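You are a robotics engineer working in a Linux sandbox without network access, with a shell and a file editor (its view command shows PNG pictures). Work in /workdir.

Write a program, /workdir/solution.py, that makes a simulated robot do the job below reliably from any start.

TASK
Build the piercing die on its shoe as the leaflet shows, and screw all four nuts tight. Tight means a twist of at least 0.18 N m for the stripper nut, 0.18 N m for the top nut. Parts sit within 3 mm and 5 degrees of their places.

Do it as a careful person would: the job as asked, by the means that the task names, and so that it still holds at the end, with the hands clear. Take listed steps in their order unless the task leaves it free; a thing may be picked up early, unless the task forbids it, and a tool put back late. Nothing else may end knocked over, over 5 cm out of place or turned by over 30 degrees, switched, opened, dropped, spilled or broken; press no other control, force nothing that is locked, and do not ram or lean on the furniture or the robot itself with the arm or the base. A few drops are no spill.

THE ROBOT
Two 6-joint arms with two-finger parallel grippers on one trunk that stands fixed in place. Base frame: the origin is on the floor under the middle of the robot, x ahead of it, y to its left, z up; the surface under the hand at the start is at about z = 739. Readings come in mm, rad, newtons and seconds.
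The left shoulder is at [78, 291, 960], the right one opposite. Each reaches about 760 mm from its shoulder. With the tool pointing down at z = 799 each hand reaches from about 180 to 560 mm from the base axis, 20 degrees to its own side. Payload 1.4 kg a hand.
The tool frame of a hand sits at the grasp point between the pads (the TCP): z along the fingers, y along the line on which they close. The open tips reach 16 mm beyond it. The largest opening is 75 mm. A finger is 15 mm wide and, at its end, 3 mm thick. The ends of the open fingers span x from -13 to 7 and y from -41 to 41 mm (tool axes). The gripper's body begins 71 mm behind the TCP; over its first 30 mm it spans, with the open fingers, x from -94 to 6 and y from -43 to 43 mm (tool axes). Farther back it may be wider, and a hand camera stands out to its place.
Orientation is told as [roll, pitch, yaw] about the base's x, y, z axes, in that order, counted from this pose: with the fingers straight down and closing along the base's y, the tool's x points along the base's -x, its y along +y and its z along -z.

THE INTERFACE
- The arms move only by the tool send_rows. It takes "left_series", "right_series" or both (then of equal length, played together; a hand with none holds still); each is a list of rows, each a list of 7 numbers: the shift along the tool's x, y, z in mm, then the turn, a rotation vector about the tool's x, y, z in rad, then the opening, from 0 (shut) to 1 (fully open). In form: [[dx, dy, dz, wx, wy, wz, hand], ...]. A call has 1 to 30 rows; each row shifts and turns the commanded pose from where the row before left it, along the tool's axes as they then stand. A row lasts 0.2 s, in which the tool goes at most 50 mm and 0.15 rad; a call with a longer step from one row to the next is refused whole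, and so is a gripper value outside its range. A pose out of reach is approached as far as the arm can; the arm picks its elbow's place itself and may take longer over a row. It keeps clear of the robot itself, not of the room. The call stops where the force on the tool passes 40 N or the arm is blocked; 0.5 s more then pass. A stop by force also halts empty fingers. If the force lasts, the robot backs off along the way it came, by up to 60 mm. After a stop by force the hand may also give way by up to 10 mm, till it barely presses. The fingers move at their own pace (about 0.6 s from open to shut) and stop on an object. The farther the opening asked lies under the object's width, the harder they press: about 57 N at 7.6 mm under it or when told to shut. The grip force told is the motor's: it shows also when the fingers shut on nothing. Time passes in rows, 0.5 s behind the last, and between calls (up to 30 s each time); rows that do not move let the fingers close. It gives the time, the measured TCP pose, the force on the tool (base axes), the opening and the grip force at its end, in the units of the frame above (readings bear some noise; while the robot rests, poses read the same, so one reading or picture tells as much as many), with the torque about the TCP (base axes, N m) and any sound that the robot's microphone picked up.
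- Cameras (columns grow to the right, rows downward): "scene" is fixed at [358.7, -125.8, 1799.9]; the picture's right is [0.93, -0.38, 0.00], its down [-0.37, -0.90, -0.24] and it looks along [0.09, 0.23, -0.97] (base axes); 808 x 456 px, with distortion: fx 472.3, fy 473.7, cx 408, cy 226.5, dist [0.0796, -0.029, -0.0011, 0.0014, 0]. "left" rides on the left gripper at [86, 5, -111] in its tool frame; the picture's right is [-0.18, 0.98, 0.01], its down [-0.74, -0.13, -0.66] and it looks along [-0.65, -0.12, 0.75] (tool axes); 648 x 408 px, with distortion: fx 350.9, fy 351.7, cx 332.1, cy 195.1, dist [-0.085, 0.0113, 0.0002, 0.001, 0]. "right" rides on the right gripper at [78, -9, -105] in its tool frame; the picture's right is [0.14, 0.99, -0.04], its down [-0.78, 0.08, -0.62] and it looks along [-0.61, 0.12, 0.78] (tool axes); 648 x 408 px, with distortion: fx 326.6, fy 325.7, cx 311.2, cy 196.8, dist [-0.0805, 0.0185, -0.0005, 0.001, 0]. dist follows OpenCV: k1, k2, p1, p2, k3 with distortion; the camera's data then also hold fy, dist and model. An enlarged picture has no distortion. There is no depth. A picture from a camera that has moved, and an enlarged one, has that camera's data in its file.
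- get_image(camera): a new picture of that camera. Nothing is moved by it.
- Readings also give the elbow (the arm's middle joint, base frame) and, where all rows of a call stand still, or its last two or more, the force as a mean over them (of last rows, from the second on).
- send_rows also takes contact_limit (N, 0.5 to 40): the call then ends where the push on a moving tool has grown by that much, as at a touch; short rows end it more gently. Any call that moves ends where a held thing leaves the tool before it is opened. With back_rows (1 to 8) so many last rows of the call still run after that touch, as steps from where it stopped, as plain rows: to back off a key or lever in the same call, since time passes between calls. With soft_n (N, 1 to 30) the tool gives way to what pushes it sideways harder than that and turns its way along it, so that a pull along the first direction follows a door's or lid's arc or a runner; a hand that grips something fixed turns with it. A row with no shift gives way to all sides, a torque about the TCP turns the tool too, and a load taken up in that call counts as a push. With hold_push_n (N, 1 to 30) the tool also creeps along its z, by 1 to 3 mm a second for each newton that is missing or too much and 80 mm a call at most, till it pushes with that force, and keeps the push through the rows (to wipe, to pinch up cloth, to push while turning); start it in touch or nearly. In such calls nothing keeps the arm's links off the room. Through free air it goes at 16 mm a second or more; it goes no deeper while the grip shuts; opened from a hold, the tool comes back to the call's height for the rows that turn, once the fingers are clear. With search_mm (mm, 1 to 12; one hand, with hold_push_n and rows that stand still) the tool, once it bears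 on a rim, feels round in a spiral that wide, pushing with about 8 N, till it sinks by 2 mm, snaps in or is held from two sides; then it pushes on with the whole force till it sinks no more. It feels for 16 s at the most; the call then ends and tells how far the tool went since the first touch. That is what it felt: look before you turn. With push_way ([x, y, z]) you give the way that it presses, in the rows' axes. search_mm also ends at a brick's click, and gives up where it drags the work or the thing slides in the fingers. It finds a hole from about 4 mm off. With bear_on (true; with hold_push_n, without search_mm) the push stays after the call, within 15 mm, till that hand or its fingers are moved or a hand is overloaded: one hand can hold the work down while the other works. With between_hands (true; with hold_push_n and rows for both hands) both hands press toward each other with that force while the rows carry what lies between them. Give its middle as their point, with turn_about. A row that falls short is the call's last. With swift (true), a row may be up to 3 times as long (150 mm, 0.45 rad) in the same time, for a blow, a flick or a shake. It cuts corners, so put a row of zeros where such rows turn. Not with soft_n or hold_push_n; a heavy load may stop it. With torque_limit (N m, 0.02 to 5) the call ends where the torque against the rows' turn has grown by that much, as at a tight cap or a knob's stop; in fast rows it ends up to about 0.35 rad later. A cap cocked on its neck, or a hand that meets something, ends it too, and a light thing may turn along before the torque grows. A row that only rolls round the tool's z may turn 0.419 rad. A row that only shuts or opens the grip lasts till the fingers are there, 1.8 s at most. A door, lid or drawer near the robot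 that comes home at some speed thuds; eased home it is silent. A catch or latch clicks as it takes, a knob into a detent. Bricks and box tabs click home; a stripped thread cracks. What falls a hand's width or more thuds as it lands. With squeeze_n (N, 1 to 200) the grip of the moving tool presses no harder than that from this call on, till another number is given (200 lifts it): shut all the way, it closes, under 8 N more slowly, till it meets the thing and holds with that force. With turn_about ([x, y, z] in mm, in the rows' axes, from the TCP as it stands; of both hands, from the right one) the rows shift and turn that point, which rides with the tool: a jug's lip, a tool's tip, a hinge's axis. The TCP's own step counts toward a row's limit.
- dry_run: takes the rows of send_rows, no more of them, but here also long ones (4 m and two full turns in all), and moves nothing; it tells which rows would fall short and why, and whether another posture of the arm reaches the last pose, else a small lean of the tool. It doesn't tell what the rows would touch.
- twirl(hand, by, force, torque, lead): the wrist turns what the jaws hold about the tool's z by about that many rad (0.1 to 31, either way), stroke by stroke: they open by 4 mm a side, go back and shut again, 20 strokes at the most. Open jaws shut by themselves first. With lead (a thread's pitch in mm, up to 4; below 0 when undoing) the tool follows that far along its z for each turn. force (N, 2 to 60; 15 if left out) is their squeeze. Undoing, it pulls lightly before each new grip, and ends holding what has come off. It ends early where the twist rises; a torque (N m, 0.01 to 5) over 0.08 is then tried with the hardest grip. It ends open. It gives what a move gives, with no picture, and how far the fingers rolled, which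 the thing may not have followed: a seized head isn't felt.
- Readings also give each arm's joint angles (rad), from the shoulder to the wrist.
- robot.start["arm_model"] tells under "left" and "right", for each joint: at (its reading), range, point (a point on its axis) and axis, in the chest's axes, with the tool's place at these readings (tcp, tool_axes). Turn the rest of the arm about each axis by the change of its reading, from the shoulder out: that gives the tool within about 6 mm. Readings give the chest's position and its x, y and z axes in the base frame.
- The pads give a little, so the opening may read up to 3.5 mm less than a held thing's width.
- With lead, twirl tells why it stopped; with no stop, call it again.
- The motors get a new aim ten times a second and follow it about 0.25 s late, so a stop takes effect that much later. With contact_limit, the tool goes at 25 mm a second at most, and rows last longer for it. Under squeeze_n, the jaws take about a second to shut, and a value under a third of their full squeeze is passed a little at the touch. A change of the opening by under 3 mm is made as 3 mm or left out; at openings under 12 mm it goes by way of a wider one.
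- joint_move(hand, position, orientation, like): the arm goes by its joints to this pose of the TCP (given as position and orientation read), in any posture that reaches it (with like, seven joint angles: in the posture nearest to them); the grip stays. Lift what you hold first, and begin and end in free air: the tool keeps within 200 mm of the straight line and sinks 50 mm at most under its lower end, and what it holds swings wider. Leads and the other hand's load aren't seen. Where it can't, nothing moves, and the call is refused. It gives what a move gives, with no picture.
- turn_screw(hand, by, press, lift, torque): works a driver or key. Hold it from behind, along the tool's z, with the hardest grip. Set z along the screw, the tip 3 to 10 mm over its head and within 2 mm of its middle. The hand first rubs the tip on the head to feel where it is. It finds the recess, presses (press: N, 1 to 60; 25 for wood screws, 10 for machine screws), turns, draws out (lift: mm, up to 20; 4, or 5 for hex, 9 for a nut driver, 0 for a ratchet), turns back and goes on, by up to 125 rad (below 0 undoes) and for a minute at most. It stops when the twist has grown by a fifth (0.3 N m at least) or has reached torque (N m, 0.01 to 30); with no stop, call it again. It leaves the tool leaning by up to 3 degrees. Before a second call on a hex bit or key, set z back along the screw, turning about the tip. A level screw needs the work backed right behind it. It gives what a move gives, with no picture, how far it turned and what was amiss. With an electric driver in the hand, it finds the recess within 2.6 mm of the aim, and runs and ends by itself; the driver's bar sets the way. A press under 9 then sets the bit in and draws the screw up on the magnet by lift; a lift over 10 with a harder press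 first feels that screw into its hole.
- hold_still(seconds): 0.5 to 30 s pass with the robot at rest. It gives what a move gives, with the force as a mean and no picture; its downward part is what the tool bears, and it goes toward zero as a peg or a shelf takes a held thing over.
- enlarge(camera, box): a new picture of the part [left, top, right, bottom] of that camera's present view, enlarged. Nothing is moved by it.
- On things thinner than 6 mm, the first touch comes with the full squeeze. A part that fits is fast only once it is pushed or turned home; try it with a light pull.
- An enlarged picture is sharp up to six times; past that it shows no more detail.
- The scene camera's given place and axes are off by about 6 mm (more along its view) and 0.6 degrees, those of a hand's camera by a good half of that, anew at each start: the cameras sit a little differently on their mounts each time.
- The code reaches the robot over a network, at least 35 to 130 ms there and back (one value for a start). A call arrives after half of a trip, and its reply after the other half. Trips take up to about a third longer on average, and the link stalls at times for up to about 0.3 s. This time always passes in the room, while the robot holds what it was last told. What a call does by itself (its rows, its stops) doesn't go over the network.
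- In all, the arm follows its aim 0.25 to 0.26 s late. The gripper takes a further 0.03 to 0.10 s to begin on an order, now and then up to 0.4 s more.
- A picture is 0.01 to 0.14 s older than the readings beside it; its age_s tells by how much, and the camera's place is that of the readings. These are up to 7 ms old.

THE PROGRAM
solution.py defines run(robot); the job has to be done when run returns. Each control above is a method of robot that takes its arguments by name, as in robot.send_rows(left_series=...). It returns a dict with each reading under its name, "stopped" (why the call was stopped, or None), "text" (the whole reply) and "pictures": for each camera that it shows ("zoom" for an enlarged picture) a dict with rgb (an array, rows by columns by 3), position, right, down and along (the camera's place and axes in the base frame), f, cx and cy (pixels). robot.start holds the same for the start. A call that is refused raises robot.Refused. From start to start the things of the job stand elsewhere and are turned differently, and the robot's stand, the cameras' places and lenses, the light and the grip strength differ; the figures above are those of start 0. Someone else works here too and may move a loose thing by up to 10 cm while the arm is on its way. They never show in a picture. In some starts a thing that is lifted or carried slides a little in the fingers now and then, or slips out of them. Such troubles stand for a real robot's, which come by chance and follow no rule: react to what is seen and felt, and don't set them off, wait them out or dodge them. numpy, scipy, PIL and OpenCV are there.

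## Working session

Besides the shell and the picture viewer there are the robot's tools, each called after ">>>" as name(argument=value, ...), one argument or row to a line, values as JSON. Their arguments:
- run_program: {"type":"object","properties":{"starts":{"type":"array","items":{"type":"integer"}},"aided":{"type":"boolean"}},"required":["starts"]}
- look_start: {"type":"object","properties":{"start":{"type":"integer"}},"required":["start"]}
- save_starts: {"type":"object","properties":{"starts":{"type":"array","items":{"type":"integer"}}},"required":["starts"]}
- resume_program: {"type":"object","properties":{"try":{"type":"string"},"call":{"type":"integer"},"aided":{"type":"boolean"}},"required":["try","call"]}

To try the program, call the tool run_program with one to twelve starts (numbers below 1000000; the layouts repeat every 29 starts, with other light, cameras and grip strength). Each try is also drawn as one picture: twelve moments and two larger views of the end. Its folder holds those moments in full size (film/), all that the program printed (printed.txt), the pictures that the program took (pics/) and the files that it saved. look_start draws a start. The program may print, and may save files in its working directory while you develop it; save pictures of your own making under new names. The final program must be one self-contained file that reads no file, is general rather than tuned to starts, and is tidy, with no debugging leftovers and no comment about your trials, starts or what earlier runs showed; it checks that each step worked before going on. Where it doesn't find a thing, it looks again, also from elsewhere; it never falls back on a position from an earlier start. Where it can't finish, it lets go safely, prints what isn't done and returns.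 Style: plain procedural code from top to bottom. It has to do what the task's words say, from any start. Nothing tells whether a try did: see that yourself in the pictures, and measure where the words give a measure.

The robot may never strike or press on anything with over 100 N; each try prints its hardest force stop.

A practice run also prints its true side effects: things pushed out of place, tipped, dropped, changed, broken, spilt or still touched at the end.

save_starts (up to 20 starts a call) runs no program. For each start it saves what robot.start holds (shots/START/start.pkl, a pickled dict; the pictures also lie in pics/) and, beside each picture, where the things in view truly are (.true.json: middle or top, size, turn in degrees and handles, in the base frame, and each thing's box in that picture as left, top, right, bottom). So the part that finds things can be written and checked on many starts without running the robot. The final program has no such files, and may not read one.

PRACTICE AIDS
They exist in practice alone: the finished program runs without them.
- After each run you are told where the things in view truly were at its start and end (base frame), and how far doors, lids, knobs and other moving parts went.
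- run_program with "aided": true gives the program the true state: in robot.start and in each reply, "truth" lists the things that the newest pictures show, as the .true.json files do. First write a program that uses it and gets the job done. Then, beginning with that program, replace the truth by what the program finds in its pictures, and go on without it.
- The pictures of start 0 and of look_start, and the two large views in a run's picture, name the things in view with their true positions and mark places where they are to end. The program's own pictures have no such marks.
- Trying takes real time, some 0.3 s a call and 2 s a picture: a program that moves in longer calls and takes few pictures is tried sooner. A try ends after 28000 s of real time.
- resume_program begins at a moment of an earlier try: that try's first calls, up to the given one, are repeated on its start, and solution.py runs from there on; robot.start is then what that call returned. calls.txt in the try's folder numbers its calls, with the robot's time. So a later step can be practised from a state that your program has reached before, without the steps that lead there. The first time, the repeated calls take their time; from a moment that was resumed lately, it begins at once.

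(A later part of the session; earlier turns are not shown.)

View /workdir/tmp/a.png

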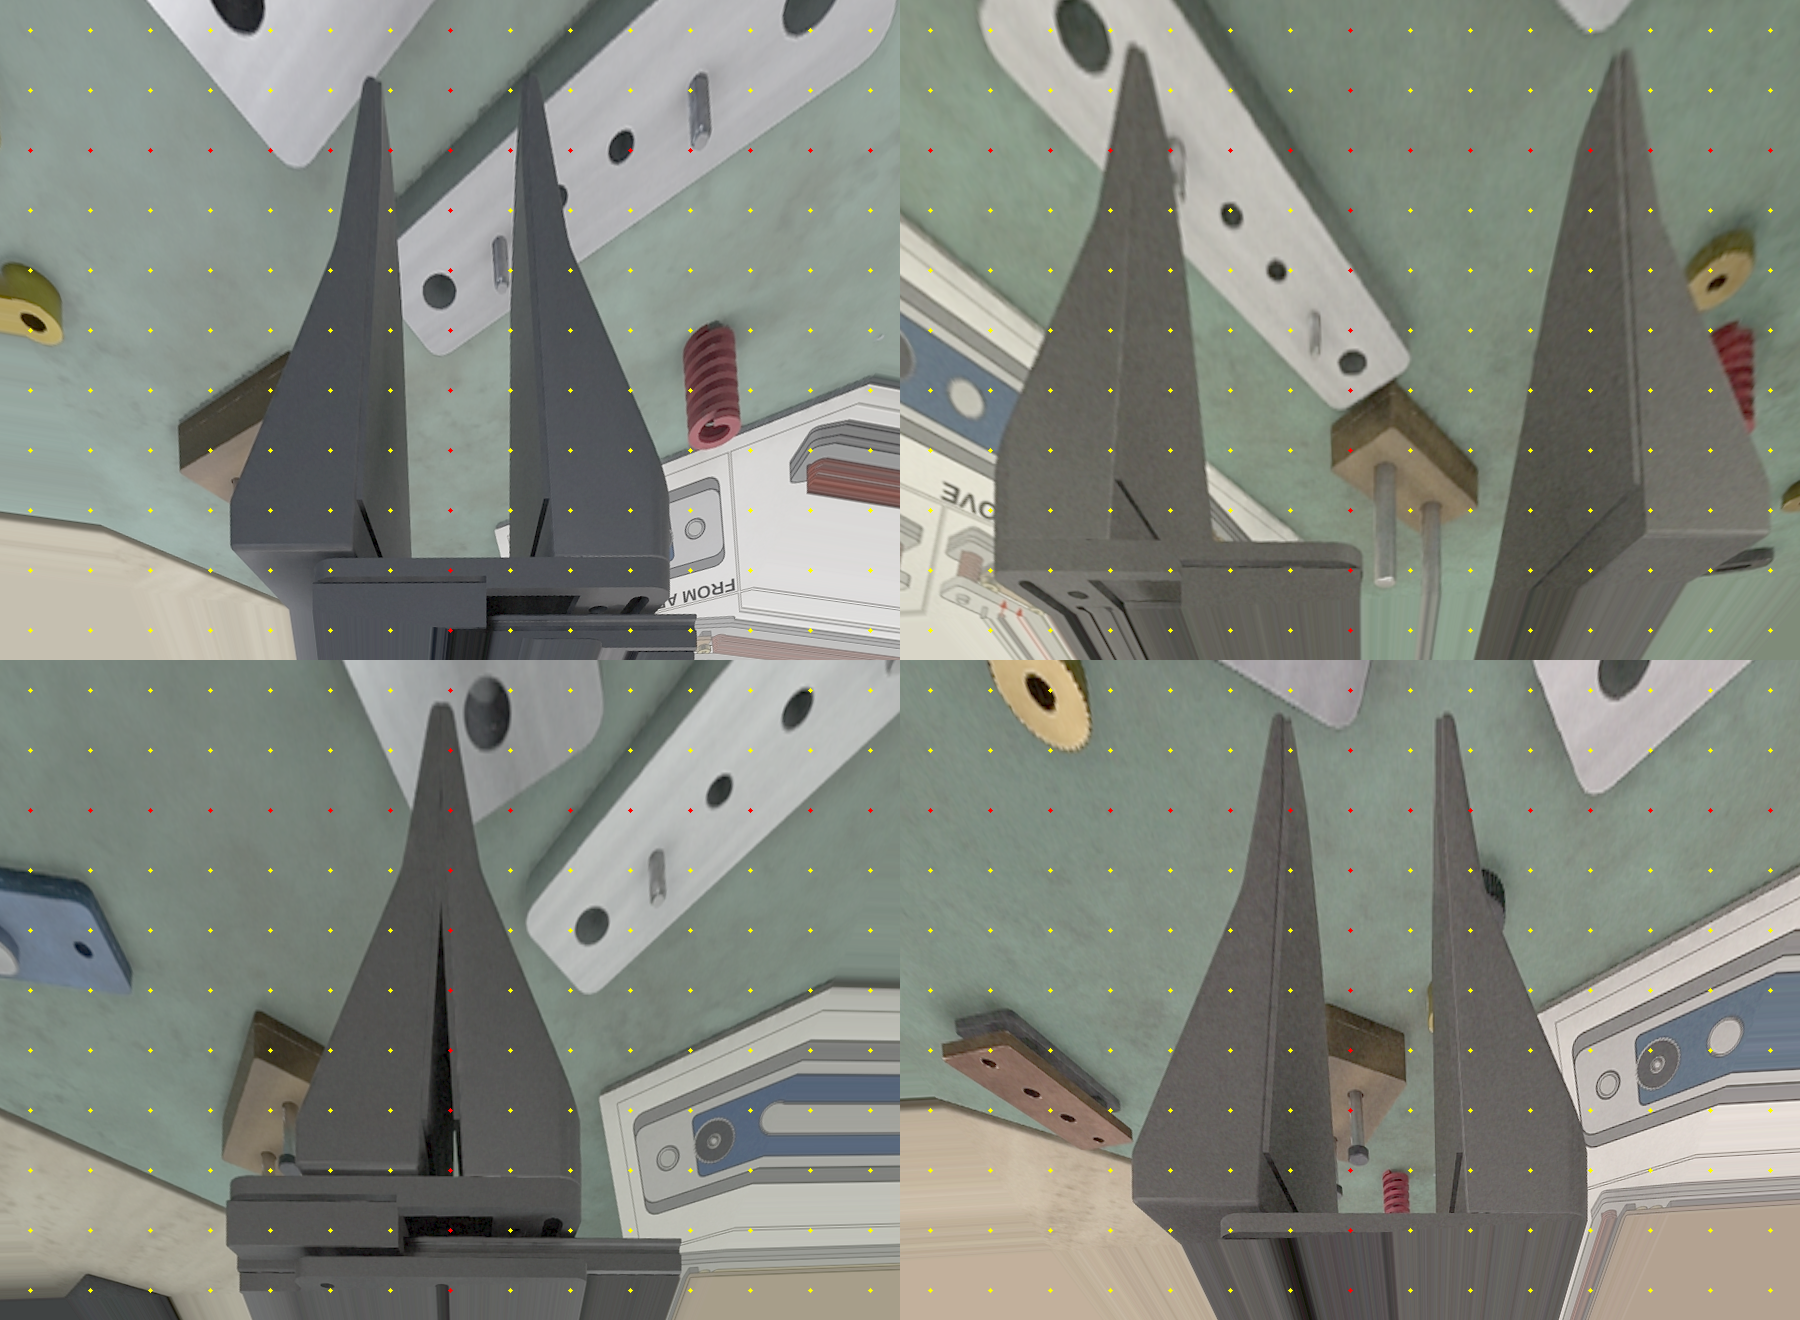

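```bash
cd /workdir && ls -la && cat dev/base.py && cat dev/vis0.py && cat tmp/shapes.py && cat solution.py
```

```text
total 40
drwxr-xr-x  8 agent agent 4096 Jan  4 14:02 .
drwxr-xr-x 22 root  root  4096 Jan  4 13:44 ..
drwxr-xr-x  2 agent agent 4096 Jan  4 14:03 dev
drwxr-xr-x  2 agent agent 4096 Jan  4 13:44 pics
drwxr-xr-x 17 agent agent 4096 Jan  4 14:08 runs
drwxr-xr-x 27 agent agent 4096 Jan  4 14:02 shots
-rw-r--r--  1 agent agent 3488 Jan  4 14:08 solution.py
drwxr-xr-x  3 agent agent 4096 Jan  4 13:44 start0
drwxr-xr-x  2 agent agent 4096 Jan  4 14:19 tmp
import numpy as np, pickle, cv2, time
from scipy.spatial.transform import Rotation as Rot
from PIL import Image
np.set_printoptions(precision=3,suppress=True,linewidth=200)
R0=np.diag([-1.,1.,-1.])
J=[0,1,3,4,5,6]
def rv(v): return cv2.Rodrigues(np.asarray(v,float))[0]
def lg(R): return Rot.from_matrix(R).as_rotvec()
def mk(R,p):
    T=np.eye(4);T[:3,:3]=R;T[:3,3]=p;return T
def inv(T): return mk(T[:3,:3].T,-T[:3,:3].T@T[:3,3])
def rpy(o): return Rot.from_euler('xyz',o).as_matrix()@R0
def pose(r,h): return mk(rpy(r[h+'_orientation']),r[h+'_position'])
def joints(r,h): return np.array(r[h+'_joint angles'])[J]
def campose(p): return mk(np.array([p['right'],p['down'],p['along']]).T,p['position'])
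def fk(m,q,jac=False):
    T=np.eye(4);ax=[];pt=[]
    for k,j in enumerate(J):
        a=np.array(m['axis'][j]);a=a/np.linalg.norm(a);p=np.array(m['point'][j])+[0,0,960]
        ax.append(T[:3,:3]@a);pt.append(T[:3,:3]@p+T[:3,3])
        R=rv(a*(q[k]-m['at'][j]));T=T@mk(R,p-R@p)
    T=T@mk(Rot.from_matrix(np.array(m['tool_axes']).T).as_matrix(),np.array(m['tcp'])+[0,0,960])
    if not jac: return T
    ax=np.array(ax);pt=np.array(pt)
    return T,np.vstack([np.cross(ax,T[:3,3]-pt).T,ax.T])
def ik(m,T,q):
    q=np.array(q,float)
    for i in range(50):
        F,Jm=fk(m,q,True)
        e=np.r_[T[:3,3]-F[:3,3],lg(T[:3,:3]@F[:3,:3].T)]
        d=np.linalg.solve(Jm,e);q+=d*min(1,0.3/max(1e-12,abs(d).max()))
        if abs(d).max()<1e-7:break
    return q
def rows_to(A,B,g,step=40,turn=0.14,n=None):
    w=lg(A[:3,:3].T@B[:3,:3]);d=B[:3,3]-A[:3,3]
    n=n or max(1,int(np.ceil(max(np.linalg.norm(d)/step,np.linalg.norm(w)/turn))))
    return [list(map(float,np.r_[(A[:3,:3]@rv(w*i/n)).T@d/n,w/n,g])) for i in range(n)]
def proj(p,P):
    P=np.atleast_2d(np.array(P,float))-p['position']
    x=P@p['right']/(P@p['along']); y=P@p['down']/(P@p['along'])
    if 'dist' in p:
        k1,k2,p1,p2,k3=p['dist']; r2=x*x+y*y; d=1+k1*r2+k2*r2*r2+k3*r2**3
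        x,y=x*d+2*p1*x*y+p2*(r2+2*x*x), y*d+p1*(r2+2*y*y)+2*p2*x*y
    return np.stack([p['f']*x+p['cx'],p.get('fy',p['f'])*y+p['cy']],1)
exec(open('/workdir/dev/base.py').read())
from types import SimpleNamespace as NS
cv2.setNumThreads(1)
def tf(T,P): return P@T[:3,:3].T+T[:3,3]
def rz(a): return rv([0,0,a])
def cyl(x,y,d,z0,z1): return (x,y,d/2,d/2,d/2,z0,z1)
def slab(l,w,r,z0,z1): return (0,0,l/2,w/2,r,z0,z1)
def ring(x,y,a,b,r,z,step):
    P=[];D=[]
    n=max(3,int(round(r*np.pi/2/step)))
    for q,(sx,sy) in enumerate(((1,1),(-1,1),(-1,-1),(1,-1))):
        t=(q+(np.arange(n)+.5)/n)*np.pi/2
        c=np.array([x+sx*(a-r),y+sy*(b-r),z])
        P.append(c+r*np.c_[np.cos(t),np.sin(t),0*t]);D.append(np.c_[-np.sin(t),np.cos(t),0*t])
        L=2*((a,b)[q%2]-r)
        m=int(round(L/step/1.5))
        if m:
            e=(q+1)*np.pi/2;d=np.array([-np.sin(e),np.cos(e),0])
            P.append(c+r*np.array([np.cos(e),np.sin(e),0])+np.outer((np.arange(m)+.5)/m*L,d));D.append(np.tile(d,(m,1)))
    return np.vstack(P),np.vstack(D)
ANG=np.arange(16)*np.pi/8
FACES=np.vstack([np.c_[np.cos(ANG),np.sin(ANG),0*ANG],[0,0,1],[0,0,-1]])
def hull(s,grow):
    x,y,a,b,r,z0,z1=s
    n=FACES[:16]
    return FACES,np.r_[n[:,0]*x+n[:,1]*y+abs(n[:,0])*(a-r)+abs(n[:,1])*(b-r)+r*0.98,z1,-z0]+grow
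def hidden(P,eye,hulls):
    out=np.zeros(len(P),bool)
    for N,d in hulls:
        a=d-P@N.T;b=(eye-P)@N.T
        b[abs(b)<1e-9]=1e-9
        t=a/b
        out|=np.maximum(np.where(b<0,t,-1).max(1),0)<np.minimum(np.where(b>0,t,2).min(1),1)
    return out
def edges(shape,eye,step=2.,vis=True):
    P=[];D=[];G=[]
    for i,s in enumerate(shape['solids']):
        x,y,a,b,r,z0,z1=s
        ch=shape.get('chamfer',{}).get(i,0)
        p,d=ring(x,y,a-ch,b-ch,r-ch,z1,step);P.append(p);D.append(d);G+=['t%d'%i]*len(p)
        p,d=ring(x,y,a,b,r,z0,step);f=((eye-p)[:,0]*d[:,1]-(eye-p)[:,1]*d[:,0]>0.1*np.linalg.norm(eye-p,axis=1))|(not vis);P.append(p[f]);D.append(d[f]);G+=['b%d'%i]*f.sum()
        for cx,cy in {(x+sx*(a-r),y+sy*(b-r)) for sx in(1,-1) for sy in(1,-1)}:
            e=eye[:2]-[cx,cy];L=np.hypot(*e)
            if L<1.5*r: continue
            m=max(1,int((z1-z0-ch)/step));z=z0+(np.arange(m)+.5)/m*(z1-z0-ch)
            for sg in(1,-1):
                t=np.arctan2(e[1],e[0])+sg*np.arccos(r/L)
                if np.cos(t)*(cx-x)<-1e-6 or np.sin(t)*(cy-y)<-1e-6: continue
                P.append(np.c_[0*z+cx+r*np.cos(t),0*z+cy+r*np.sin(t),z]);D.append(np.tile([0,0,-sg*1.],(m,1)));G+=['s%d'%i]*m
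    for i,(x,y,d_,z) in enumerate(shape['holes']):
        p,d=ring(x,y,d_/2,d_/2,d_/2,z,step*.7);P.append(p);D.append(-d);G+=['h%d'%i]*len(p)
    P=np.vstack(P);D=np.vstack(D);G=np.array(G)
    ok=~hidden(P,eye,[hull(s,-0.15-shape.get('chamfer',{}).get(i,0)*np.r_[np.zeros(16),1,0]) for i,s in enumerate(shape['solids'])])
    return P[ok],D[ok],G[ok]
def make_view(p):
    K=np.array([[p['f'],0,p['cx']],[0,p.get('fy',p['f']),p['cy']],[0,0,1]]);rgb=p['rgb']
    if 'dist' in p:
        mx,my=cv2.initUndistortRectifyMap(K,np.array(p['dist'],float),None,K,rgb.shape[1::-1],cv2.CV_32FC1)
        rgb=cv2.remap(rgb,mx,my,cv2.INTER_CUBIC,borderMode=cv2.BORDER_REPLICATE)
    return NS(rgb=rgb,img=cv2.GaussianBlur(rgb.astype(np.float32),(0,0),0.7),K=K,T=campose(p))
def pix(K,Pc): return Pc[:,:2]/Pc[:,2:]*[K[0,0],K[1,1]]+K[:2,2]
def sample(img,uv): 
    return cv2.remap(img,uv.astype(np.float32),None,cv2.INTER_LINEAR,borderMode=cv2.BORDER_REPLICATE)
def normals(K,Pc,Dc):
    uv=pix(K,Pc);t=pix(K,Pc+0.01*Dc)-uv;t/=np.linalg.norm(t,axis=1,keepdims=True)+1e-12
    return uv,t,np.c_[-t[:,1],t[:,0]]
def crossings(v,uv,t,n,reach):
    s=np.arange(-reach-1.5,reach+1.6,.5)
    at=uv[:,None]+s[None,:,None]*n[:,None]
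    a,b,c=[sample(v.img,at+k*t[:,None]) for k in(-1,0,1)]
    m=(a+b+c)/3
    g=np.linalg.norm(m[:,2:]-m[:,:-2],axis=2)
    side=np.linalg.norm(c-a,axis=2)[:,1:-1]/2
    lev=m.mean(2)[:,2:-2]
    l,mid,r=g[:,:-2],g[:,1:-1],g[:,2:]
    peak=(mid>l)&(mid>=r)
    off=s[2:-2]+np.where(peak,0.25*(l-r)/np.minimum(l-2*mid+r,-1e-6),0)
    g0=1.5+0.05*lev
    w=peak*mid**2/(mid**2+g0**2+6*side[:,1:-1]**2)*(mid/(mid.max(1,keepdims=True)+1e-6))**.5
    return off,w
def finger_hulls(opening,grow=1.5):
    H=[]
    for sg in(1,-1):
        for (za,ta),(zb,tb) in(((16,3),(-25,9)),((-25,9),(-75,26))):
            k=(tb-ta)/(zb-za)
            N=np.array([[1,0,0],[0,-sg,0],[0,sg,-k],[0,0,1],[0,0,-1],[-1,0,1.]])
            d=np.array([7,-opening/2,opening/2+ta-k*za,za,-zb,8+16.])
            H.append((N,d+grow*np.linalg.norm(N,axis=1)))
    H.append((np.vstack([np.eye(3),-np.eye(3)]),np.array([7,50,-68,95,50,120.])+grow))
    return H
def fit(v,shape,T,k=1,reach=(10,5,3),X=None,opening=75,step=2,dofs=range(6),prior=None):
    """T: part in camera"""
    H,W=v.img.shape[:2];dofs=list(dofs)
    for R in reach:
        P,D,G=edges(shape,inv(T)[:3,3]/k,step);P=P*k
        Pc=tf(T,P);uv,t,n=normals(v.K,Pc,D@T[:3,:3].T)
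        ok=(Pc[:,2]>10)&(uv[:,0]>3)&(uv[:,1]>3)&(uv[:,0]<W-4)&(uv[:,1]<H-4)
        if X is not None: ok&=~hidden(tf(X,Pc),X[:3,3],finger_hulls(opening))
        P,uv,t,n,G=P[ok],uv[ok],t[ok],n[ok],G[ok]
        if len(P)<10: return T,None
        off,w=crossings(v,uv,t,n,R)
        for sg in np.geomspace(R/2,max(.5,R/6),5):
            Pc=tf(T,P);cur=((pix(v.K,Pc)-uv)*n).sum(1)
            e=off-cur[:,None];ww=w*np.exp(-.5*(e/sg)**2);tot=ww.sum(1)
            res=(ww*e).sum(1)/(tot+1e-9);wt=tot/(tot+.15)
            g=np.c_[n*[v.K[0,0],v.K[1,1]],np.zeros(len(n))];g[:,2]=-(g[:,:2]*Pc[:,:2]).sum(1)/Pc[:,2];g=g/Pc[:,2:]@T[:3,:3]
            Jm=np.c_[g,np.cross(P,g)][:,dofs]
            A=Jm.T@(Jm*wt[:,None])+np.diag(np.array([1e-2]*3+[1e2]*3)[dofs])
            d=np.zeros(6);d[dofs]=np.linalg.solve(A,Jm.T@(wt*res))
            T=T@mk(rv(d[3:]),d[:3])
    return T,NS(uv=uv+n*cur[:,None],n=n,res=res,wt=wt,G=G,score=np.minimum(tot*1.5,1).mean(),A=A,mm=Pc[:,2]/v.K[0,0],P=P,g=g)
def coarse(v,shape,T,k,X,opening,shift=50,rolls=np.radians(np.arange(-8,8.1,2)),zooms=(.95,1,1.05)):
    H,W=v.img.shape[:2]
    gx=cv2.Sobel(v.img,cv2.CV_32F,1,0)/8;gy=cv2.Sobel(v.img,cv2.CV_32F,0,1)/8
    den=(gx*gx+gy*gy).sum(2)+(2+.06*v.img.mean(2))**2
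    F=cv2.GaussianBlur(np.dstack([(gx*gx-gy*gy).sum(2)/den,2*(gx*gy).sum(2)/den]),(0,0),1.5)
    F=np.pad(F,((shift+100,)*2,(shift+100,)*2,(0,0)))
    P,D,G=edges(shape,inv(T)[:3,3]/k,5);P=P*k
    best=(-1e9,)
    c=T[:3,3]/np.linalg.norm(T[:3,3])
    for a in rolls:
      for zm in zooms:
        T2=mk(rv(c*a)@T[:3,:3],T[:3,3]*zm)
        uv,t,n=normals(v.K,tf(T2,P),D@T2[:3,:3].T)
        S=np.zeros((shift+1,shift+1),np.float32)
        for (u,w),(nx,ny) in zip(np.round(uv).astype(int)+100,n):
            if 0<=u<W+200 and 0<=w<H+200:
                f=F[w:w+2*shift+1:2,u:u+2*shift+1:2];S+=f[...,0]*np.float32(nx*nx-ny*ny)+f[...,1]*np.float32(2*nx*ny)
        i,j=np.unravel_index(S.argmax(),S.shape)
        if S[i,j]>best[0]: best=(S[i,j],T2,np.array([2*j-shift,2*i-shift]))
    _,T2,d=best
    c2=np.r_[(pix(v.K,c[None])[0]+d-v.K[:2,2])/v.K[0,0],1];c2/=np.linalg.norm(c2)
    return mk(rv(np.cross(c,c2)),[0,0,0])@T2
def draw(v,infos,z=1):
    im=cv2.resize((255*(v.rgb/255.)**.7).astype(np.uint8),None,fx=z,fy=z,interpolation=cv2.INTER_CUBIC)
    for f in infos:
        if f is None: continue
        for p,w in zip(f.uv,f.wt):
            q=((p+.5)*z-.5).round().astype(int)
            if 0<=q[0]<im.shape[1] and 0<=q[1]<im.shape[0]: cv2.circle(im,tuple(map(int,q)),1,(0,255,0) if w>.5 else (255,0,0),-1)
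    return im
def sheet(ims,name,cols=3):
    ims=list(ims)
    ims=[cv2.resize(i,ims[0].shape[1::-1]) for i in ims]
    while len(ims)%cols: ims.append(ims[0]*0)
    Image.fromarray(np.vstack([np.hstack(ims[i:i+cols]) for i in range(0,len(ims),cols)])).save(name)
SHOE=dict(solids=[slab(172,66,8,0,22)]+[cyl(x,0,5.8,22,48.3) for x in(36,-36)]+[cyl(x,y,5,22,29) for x in(36,-36) for y in(15,-15)],
  holes=[(66,0,14.6,22),(-66,0,14.6,22),(12,0,20.6,22),(-12,0,20.6,22)],chamfer={i:1.2 for i in range(1,7)})
def aik(h,T):
    s=1 if h=='left' else -1
    x,y,z,p=[T[...,:3,i] for i in range(4)]
    W=p-44*x-166.4*z-[60,300*s,960]
    az=np.arctan2(W[...,1],W[...,0]);er=np.stack([np.cos(az),np.sin(az),0*az],-1);n=np.stack([-np.sin(az),np.cos(az),0*az],-1)
    a4=np.arctan2((z*er).sum(-1),z[...,2])%(2*np.pi)
    r=np.hypot(W[...,0],W[...,1])-20-73.8*np.sin(a4);hh=W[...,2]-73.8*np.cos(a4)
    c=(r*r+hh*hh-264**2-252.3**2)/(2*264*252.3)
    e=np.arccos(np.clip(c,-1,1))
    q2=np.arctan2(r,hh)-np.arctan2(252.3*np.sin(e),264+252.3*np.cos(e));q3=e+.2399
    q5=np.pi/2+s*np.arcsin((z*n).sum(-1))
    q6=s*np.arctan2(-(x*n).sum(-1),(y*n).sum(-1))
    return np.stack([-s*az,q2,q3,a4-q2-q3,q5,q6],-1)
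def okay(h,T):
    q=aik(h,T);return q[2]>.55 and abs(q[3])<1.5 and abs(q[5])<2.0
SH={
'die shoe':dict(solids=[slab(172,66,8,0,22)]+[cyl(x,0,5.8,22,48.3) for x in(36,-36)]+[cyl(x,y,5,22,29) for x in(36,-36) for y in(15,-15)],
  holes=[(66,0,14.6,22),(-66,0,14.6,22),(12,0,20.6,22),(-12,0,20.6,22)],chamfer={i:1.2 for i in range(1,7)},alias={**{a+'2':a+'1' for a in 'tbs'},**{a+b:a+'3' for a in 'tbs' for b in '456'},'h1':'h0','h3':'h2'}),
'punch plate':dict(solids=[slab(172,50,8,0,16)]+[cyl(x,0,5.8,16,34) for x in(36,-36)],holes=[(66,0,14.6,16),(-66,0,14.6,16),(12,0,8.6,16),(-12,0,8.6,16)],chamfer={1:1.2,2:1.2},alias={**{a+'2':a+'1' for a in 'tbs'},'h1':'h0','h3':'h2'}),
'stripper plate':dict(solids=[slab(88,44,3,0,8)],holes=[(36,0,6.8,8),(-36,0,6.8,8),(12,0,8.6,8),(-12,0,8.6,8)],alias={'h1':'h0','h3':'h2'}),
'backing plate':dict(solids=[slab(96,38,4,0,10),cyl(0,0,18,10,20)],holes=[(36,0,6.8,10),(-36,0,6.8,10)],chamfer={1:1},alias={'h1':'h0'}),
'strip guide':dict(solids=[slab(16,44,1.5,0,11)],holes=[(0,0,6.8,11),(0,15,5.8,11),(0,-15,5.8,11)],alias={'h2':'h1'}),
'die button':dict(solids=[cyl(0,0,19.8,0,16)],holes=[(0,0,8.6,16)]),
'die spring':dict(solids=[cyl(0,0,24.6,0,50)],holes=[(0,0,15,50)]),
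'stripper nut':dict(solids=[cyl(0,0,23.4,4,14),cyl(0,0,16,0,4)],holes=[(0,0,6.8,14)]),
'top nut':dict(solids=[cyl(0,0,25.4,4,14),cyl(0,0,16,0,4)],holes=[(0,0,6.8,14)]),
'guide pillar':dict(solids=[slab(102,44,3,0,32)]+[cyl(x,0,13.8,32,100) for x in(27,-27)],holes=[],chamfer={1:1.5,2:1.5},alias={a+'2':a+'1' for a in 'tbs'}),
'headed punch':dict(solids=[slab(94,44,3,0,30)]+[cyl(x,0,7.8,30,62) for x in(25,-25)]+[cyl(x,0,12.8,62,67) for x in(25,-25)],holes=[],alias={**{a+'2':a+'1' for a in 'tbs'},**{a+'4':a+'3' for a in 'tbs'}}),
}
exec(open('/workdir/dev/vis0.py').read())
def run(robot):
    C={h:pose(robot.start,h) for h in('left','right')};log=[]
    def go(h,T,g=1,**k):
        m=robot.start['arm_model'][h];qa,qb=aik(h,C[h]),aik(h,T);n=int(abs(qa-qb).max()/.15)+1
        W=[C[h]]+[fk(m,qa+(qb-qa)*i/n) for i in range(1,n)]+[T]
        rows=sum([rows_to(a,b,g) for a,b in zip(W,W[1:])],[])+[[0]*6+[g]]*4
        for i in range(0,len(rows),30): r=robot.send_rows(**{h+'_series':rows[i:i+30]},**k)
        if np.linalg.norm(pose(r,h)[:3,3]-T[:3,3])>9: print('OFF',pose(r,h)[:3,3]-T[:3,3],qb,r['stopped'],r['text'][:100])
        C[h]=T.copy();return r
    tr=robot.start['truth'];z0=tr[0]['foot_top_z'][0]
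    park={'left':mk(rpy([0,0,0.4]),[280,420,980]),'right':mk(rpy([0,0,-0.4]),[280,-420,980])}
    for h in park: go(h,park[h])
    X={h:inv(pose(robot.start,h))@campose(robot.start['pictures'][h]) for h in park}
    def shot(h,r,P,rad,**k):
        p=robot.start['pictures'][h];Pc=tf(inv(pose(r,h)@X[h]),np.array([P]))[0]
        u,v=Pc[:2]/Pc[2]*p['f']+[p['cx'],p['cy']];w=rad/Pc[2]*p['f']+22
        b=[max(0,u-w),max(0,v-w*.8),min(648,u+w),min(408,v+w*.8)]
        if b[2]>b[0]+20 and b[3]>b[1]+20: log.append(dict(h=h,r=r,C=C[h],pic=robot.enlarge(camera=h,box=[int(a) for a in b])['pictures']['zoom'],**k))
    rng=np.random.default_rng(2)
    def view(h,c,yaw,tl,up):
        R=rpy([tl[0],tl[1],yaw]);a=np.array([45,0,16.]);ray=a-X[h][:3,3];ray/=np.linalg.norm(ray)
        w=R@ray;t=(up+(R@a)[2])/-w[2]
        return mk(R,np.array(c)-R@a-w*t)
    for h,sg in(('left',1),('right',-1)):
        c=np.array(tr[0]['centre']);az=np.arctan2(c[1]-300*sg,c[0]-60)
        for i in range(22):
            while True:
                T=view(h,c,az+rng.uniform(-1.7,1.7),rng.uniform(-0.35,0.2,2),rng.uniform(110,190))
                if okay(h,T): break
            r=go(h,T)
            shot(h,r,c,80,i=0)
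        T=view(h,c,az,[0,0],110)
        for d in ([30,0,0,0],[-30,0,0,0],[0,30,0,0],[0,-30,0,0],[0,0,30,0],[0,0,-20,0],[0,0,0,.3],[0,0,0,-.3]):
            go(h,mk(rz(d[3])@T[:3,:3],T[:3,3]+d[:3]));shot(h,go(h,T),c,80,i=0,back=d)
        for g in(1,.6,.3,.15,0):
            r=go(h,T,g);log.append(dict(h=h,r=r,i=-1,pic=robot.enlarge(camera=h,box=[110,110,540,380])['pictures']['zoom'],full=robot.get_image(camera=h)['pictures'][h]))
        for i,t in enumerate(tr):
            c=np.array(t['centre'])
            if c[1]*sg<0: continue
            az=np.arctan2(c[1]-300*sg,c[0]-60);d=np.hypot(c[1]-300*sg,c[0]-60)
            if d>540: continue
            for dy,tl in((-.7,.1),(.6,.4)):
                T=mk(rpy([0,-max(tl,(d-400)/240),az+dy]),[c[0],c[1],max(t['foot_top_z'][1]+45,z0+80)])
                if not(okay(h,T) and okay(h,mk(T[:3,:3],[*T[:2,3],z0+160]))): continue
                go(h,mk(C[h][:3,:3],[*C[h][:2,3],z0+160]));go(h,mk(T[:3,:3],[*T[:2,3],z0+160]))
                shot(h,go(h,T),c,max(t['size'])/2,i=i)
        go(h,mk(C[h][:3,:3],[*C[h][:2,3],z0+160]))
        go(h,park[h])
    h='left';go(h,mk(rpy([0,0,0]),[450,100,900]));fine=[]
    for name,rows in (('tiny',[[0,0,.02,0,0,0,1]]),('z.2',[[0,0,.2,0,0,0,1]]),('z.2x5',[[0,0,.2,0,0,0,1]]*5),('x.2',[[.2,0,0,0,0,0,1]]),('x-.2',[[-.2,0,0,0,0,0,1]]),('y.2',[[0,.2,0,0,0,0,1]]),('y-.2+rest',[[0,-.2,0,0,0,0,1]]+[[0]*6+[1]]*4),('zero',[[0]*6+[1]])):
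        for i in range(10):
            r=robot.send_rows(left_series=rows);fine.append((name,r))
    pickle.dump(dict(start=robot.start,log=log,fine=fine),open('d.pkl','wb'))
```

View /workdir/start0/pics/000_scene.png

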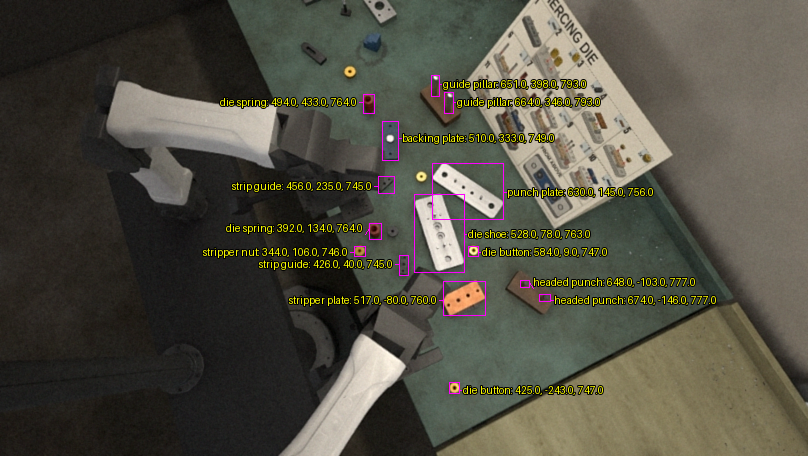

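```bash
cd /workdir && ls tmp && cat tmp/cal2.py && python3 - <<'E'
import pickle,numpy as np
for s in (0,3,7,11,17):
    d=pickle.load(open(f'shots/{s}/start.pkl','rb'))
    print(s,d['chest position'],d['arm_model']['left']['point'][0],d['arm_model']['right']['point'][0],d['arm_model']['left']['range'])
print(d.keys())
E
```

```text
a.png
a.py
b.png
c11.png
c12.png
c13.png
c4.png
c7.png
c9.png
cal1.pkl
cal1.py
cal2.py
fing.py
m.py
m0.png
m12.png
m18.png
m6.png
rack.py
shapes.py
shp.py
exec(open('/workdir/dev/vis0.py').read())
from scipy.optimize import least_squares
import sys
out=pickle.load(open(sys.argv[1],'rb'))
def frames(m,q):
    T=np.eye(4);ax=[];pt=[]
    for k,j in enumerate(J):
        a=np.array(m['axis'][j]);a=a/np.linalg.norm(a);p=np.array(m['point'][j])+[0,0,960]
        ax.append(T[:3,:3]@a);pt.append(T[:3,:3]@p+T[:3,3])
        R=rv(a*(q[k]-m['at'][j]));T=T@mk(R,p-R@p)
    return np.array(ax),np.array(pt)
def grav(m,q,T):
    ax,pt=frames(m,q)
    ms=[(1,1.1,(pt[1]+pt[2])/2),(2,.7,(pt[2]+pt[3])/2),(3,.45,pt[3]*.3+pt[4]*.7),(4,.37,pt[5]),(5,1.,tf(T,np.array([[-35,0,-100.]]))[0])]
    return np.array([sum(ax[j]@np.cross(c-pt[j],[0,0,-9.81*w])/1000 for l,w,c in ms if l>=j) for j in range(6)])
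for s,o in out.items():
  for h in('left','right'):
    m=o['model'][h];ob=[b for b in o['obs'] if b['h']==h and b['n']>300 and b['score']>.45]
    X=np.mean([b['X'] for b in ob],0);X[:3,:3]=Rot.from_matrix(X[:3,:3]).as_matrix()
    rows=[];ys=[]
    for b in ob:
        P=pose(b['r'],h);q=ik(m,P,joints(b['r'],h));E=o['S']@inv(b['T'])@inv(X)
        _,Jm=fk(m,q,True);g=grav(m,q,P);qc=ik(m,b['C'],q)
        b.update(P=P,q=q,E=E,g=g,dq=q-qc)
    def res(x,use):
        z=np.zeros(36);z[use]=x;r=[]
        for b in ob:
            F=mk(rv(z[9:12]),z[6:9]*300)@mk(np.eye(3),[-450,0,-750])@fk(m,b['q']+z[:6]+z[18:24]*b['g']+z[24:30]*(b['q']-[.5,.6,1.4,1.1,1.57,0])+z[30:36]*b['dq']*30)@mk(rv(z[15:18]),z[12:15]*300)
            F=mk(np.eye(3),[450,0,750])@F
            D=F@X@b['T']
            r.append(np.r_[D[:3,3]+D[:3,2]*20-o['S'][:3,3]-[0,0,20],np.degrees(lg(D[:3,:3]@o['S'][:3,:3].T))*1.5])
        return np.r_[np.ravel(r),.3*z/np.r_[[.04]*6,[.003]*3,.0003,.0003,.01,[.01]*3,[.005]*3,[.01]*6,[.01]*6,[.02]*6]]
    for name,use in(('off',list(range(18))),('+grav',list(range(24))),('+gain',list(range(30))),('+grav+dq',list(range(24))+list(range(30,36)))):
        r=least_squares(res,np.zeros(len(use)),args=(use,),x_scale=.01,max_nfev=6)
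        e=r.fun[:-36].reshape(-1,6)/[1,1,1,1.5,1.5,1.5]
        print(s,h[0],len(ob),name,e.std(0).round(2),np.degrees(r.x[:6]).round(1),(r.x[12:15]*300).round(1),np.degrees(r.x[15:18]).round(1),np.degrees(r.x[18:]).round(2))
        if name=='+grav' and len(sys.argv)>2:
            for b,a in zip(ob,e):
                if 'back' in b: print('    ',b['back'],a.round(2),(b['dq']*1000).round())
0 [-0.0, -0.0, 960.0] [60.0, 300.0, -40.9] [60.0, -300.0, -40.9] [[-2.58309, 3.01942], [-1.53589, 2.05949], [0.0, 0.0], [0.03491, 3.05433], [-1.53589, 1.53589], [0.03491, 3.10669], [-2.05949, 2.05949]]
3 [-0.0, 0.1, 960.1] [60.0, 300.0, -40.9] [60.0, -300.0, -40.9] [[-2.58309, 3.01942], [-1.53589, 2.05949], [0.0, 0.0], [0.03491, 3.05433], [-1.53589, 1.53589], [0.03491, 3.10669], [-2.05949, 2.05949]]
7 [-0.1, -0.2, 959.9] [60.0, 300.0, -40.9] [60.0, -300.0, -40.9] [[-2.58309, 3.01942], [-1.53589, 2.05949], [0.0, 0.0], [0.03491, 3.05433], [-1.53589, 1.53589], [0.03491, 3.10669], [-2.05949, 2.05949]]
11 [-0.2, 0.0, 959.9] [60.0, 300.0, -40.9] [60.0, -300.0, -40.9] [[-2.58309, 3.01942], [-1.53589, 2.05949], [0.0, 0.0], [0.03491, 3.05433], [-1.53589, 1.53589], [0.03491, 3.10669], [-2.05949, 2.05949]]
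17 [0.2, 0.0, 960.1] [60.0, 300.0, -40.9] [60.0, -300.0, -40.9] [[-2.58309, 3.01942], [-1.53589, 2.05949], [0.0, 0.0], [0.03491, 3.05433], [-1.53589, 1.53589], [0.03491, 3.10669], [-2.05949, 2.05949]]
dict_keys(['stopped', 'text', 'clock', 'left_position', 'left_orientation', 'left_contact_force', 'left_ft_torque', 'left_opening', 'left_finger_force', 'left_joint angles', 'left_elbow', 'right_position', 'right_orientation', 'right_contact_force', 'right_ft_torque', 'right_opening', 'right_finger_force', 'right_joint angles', 'right_elbow', 'chest position', 'chest axes', 'pictures', 'arm_model'])
```

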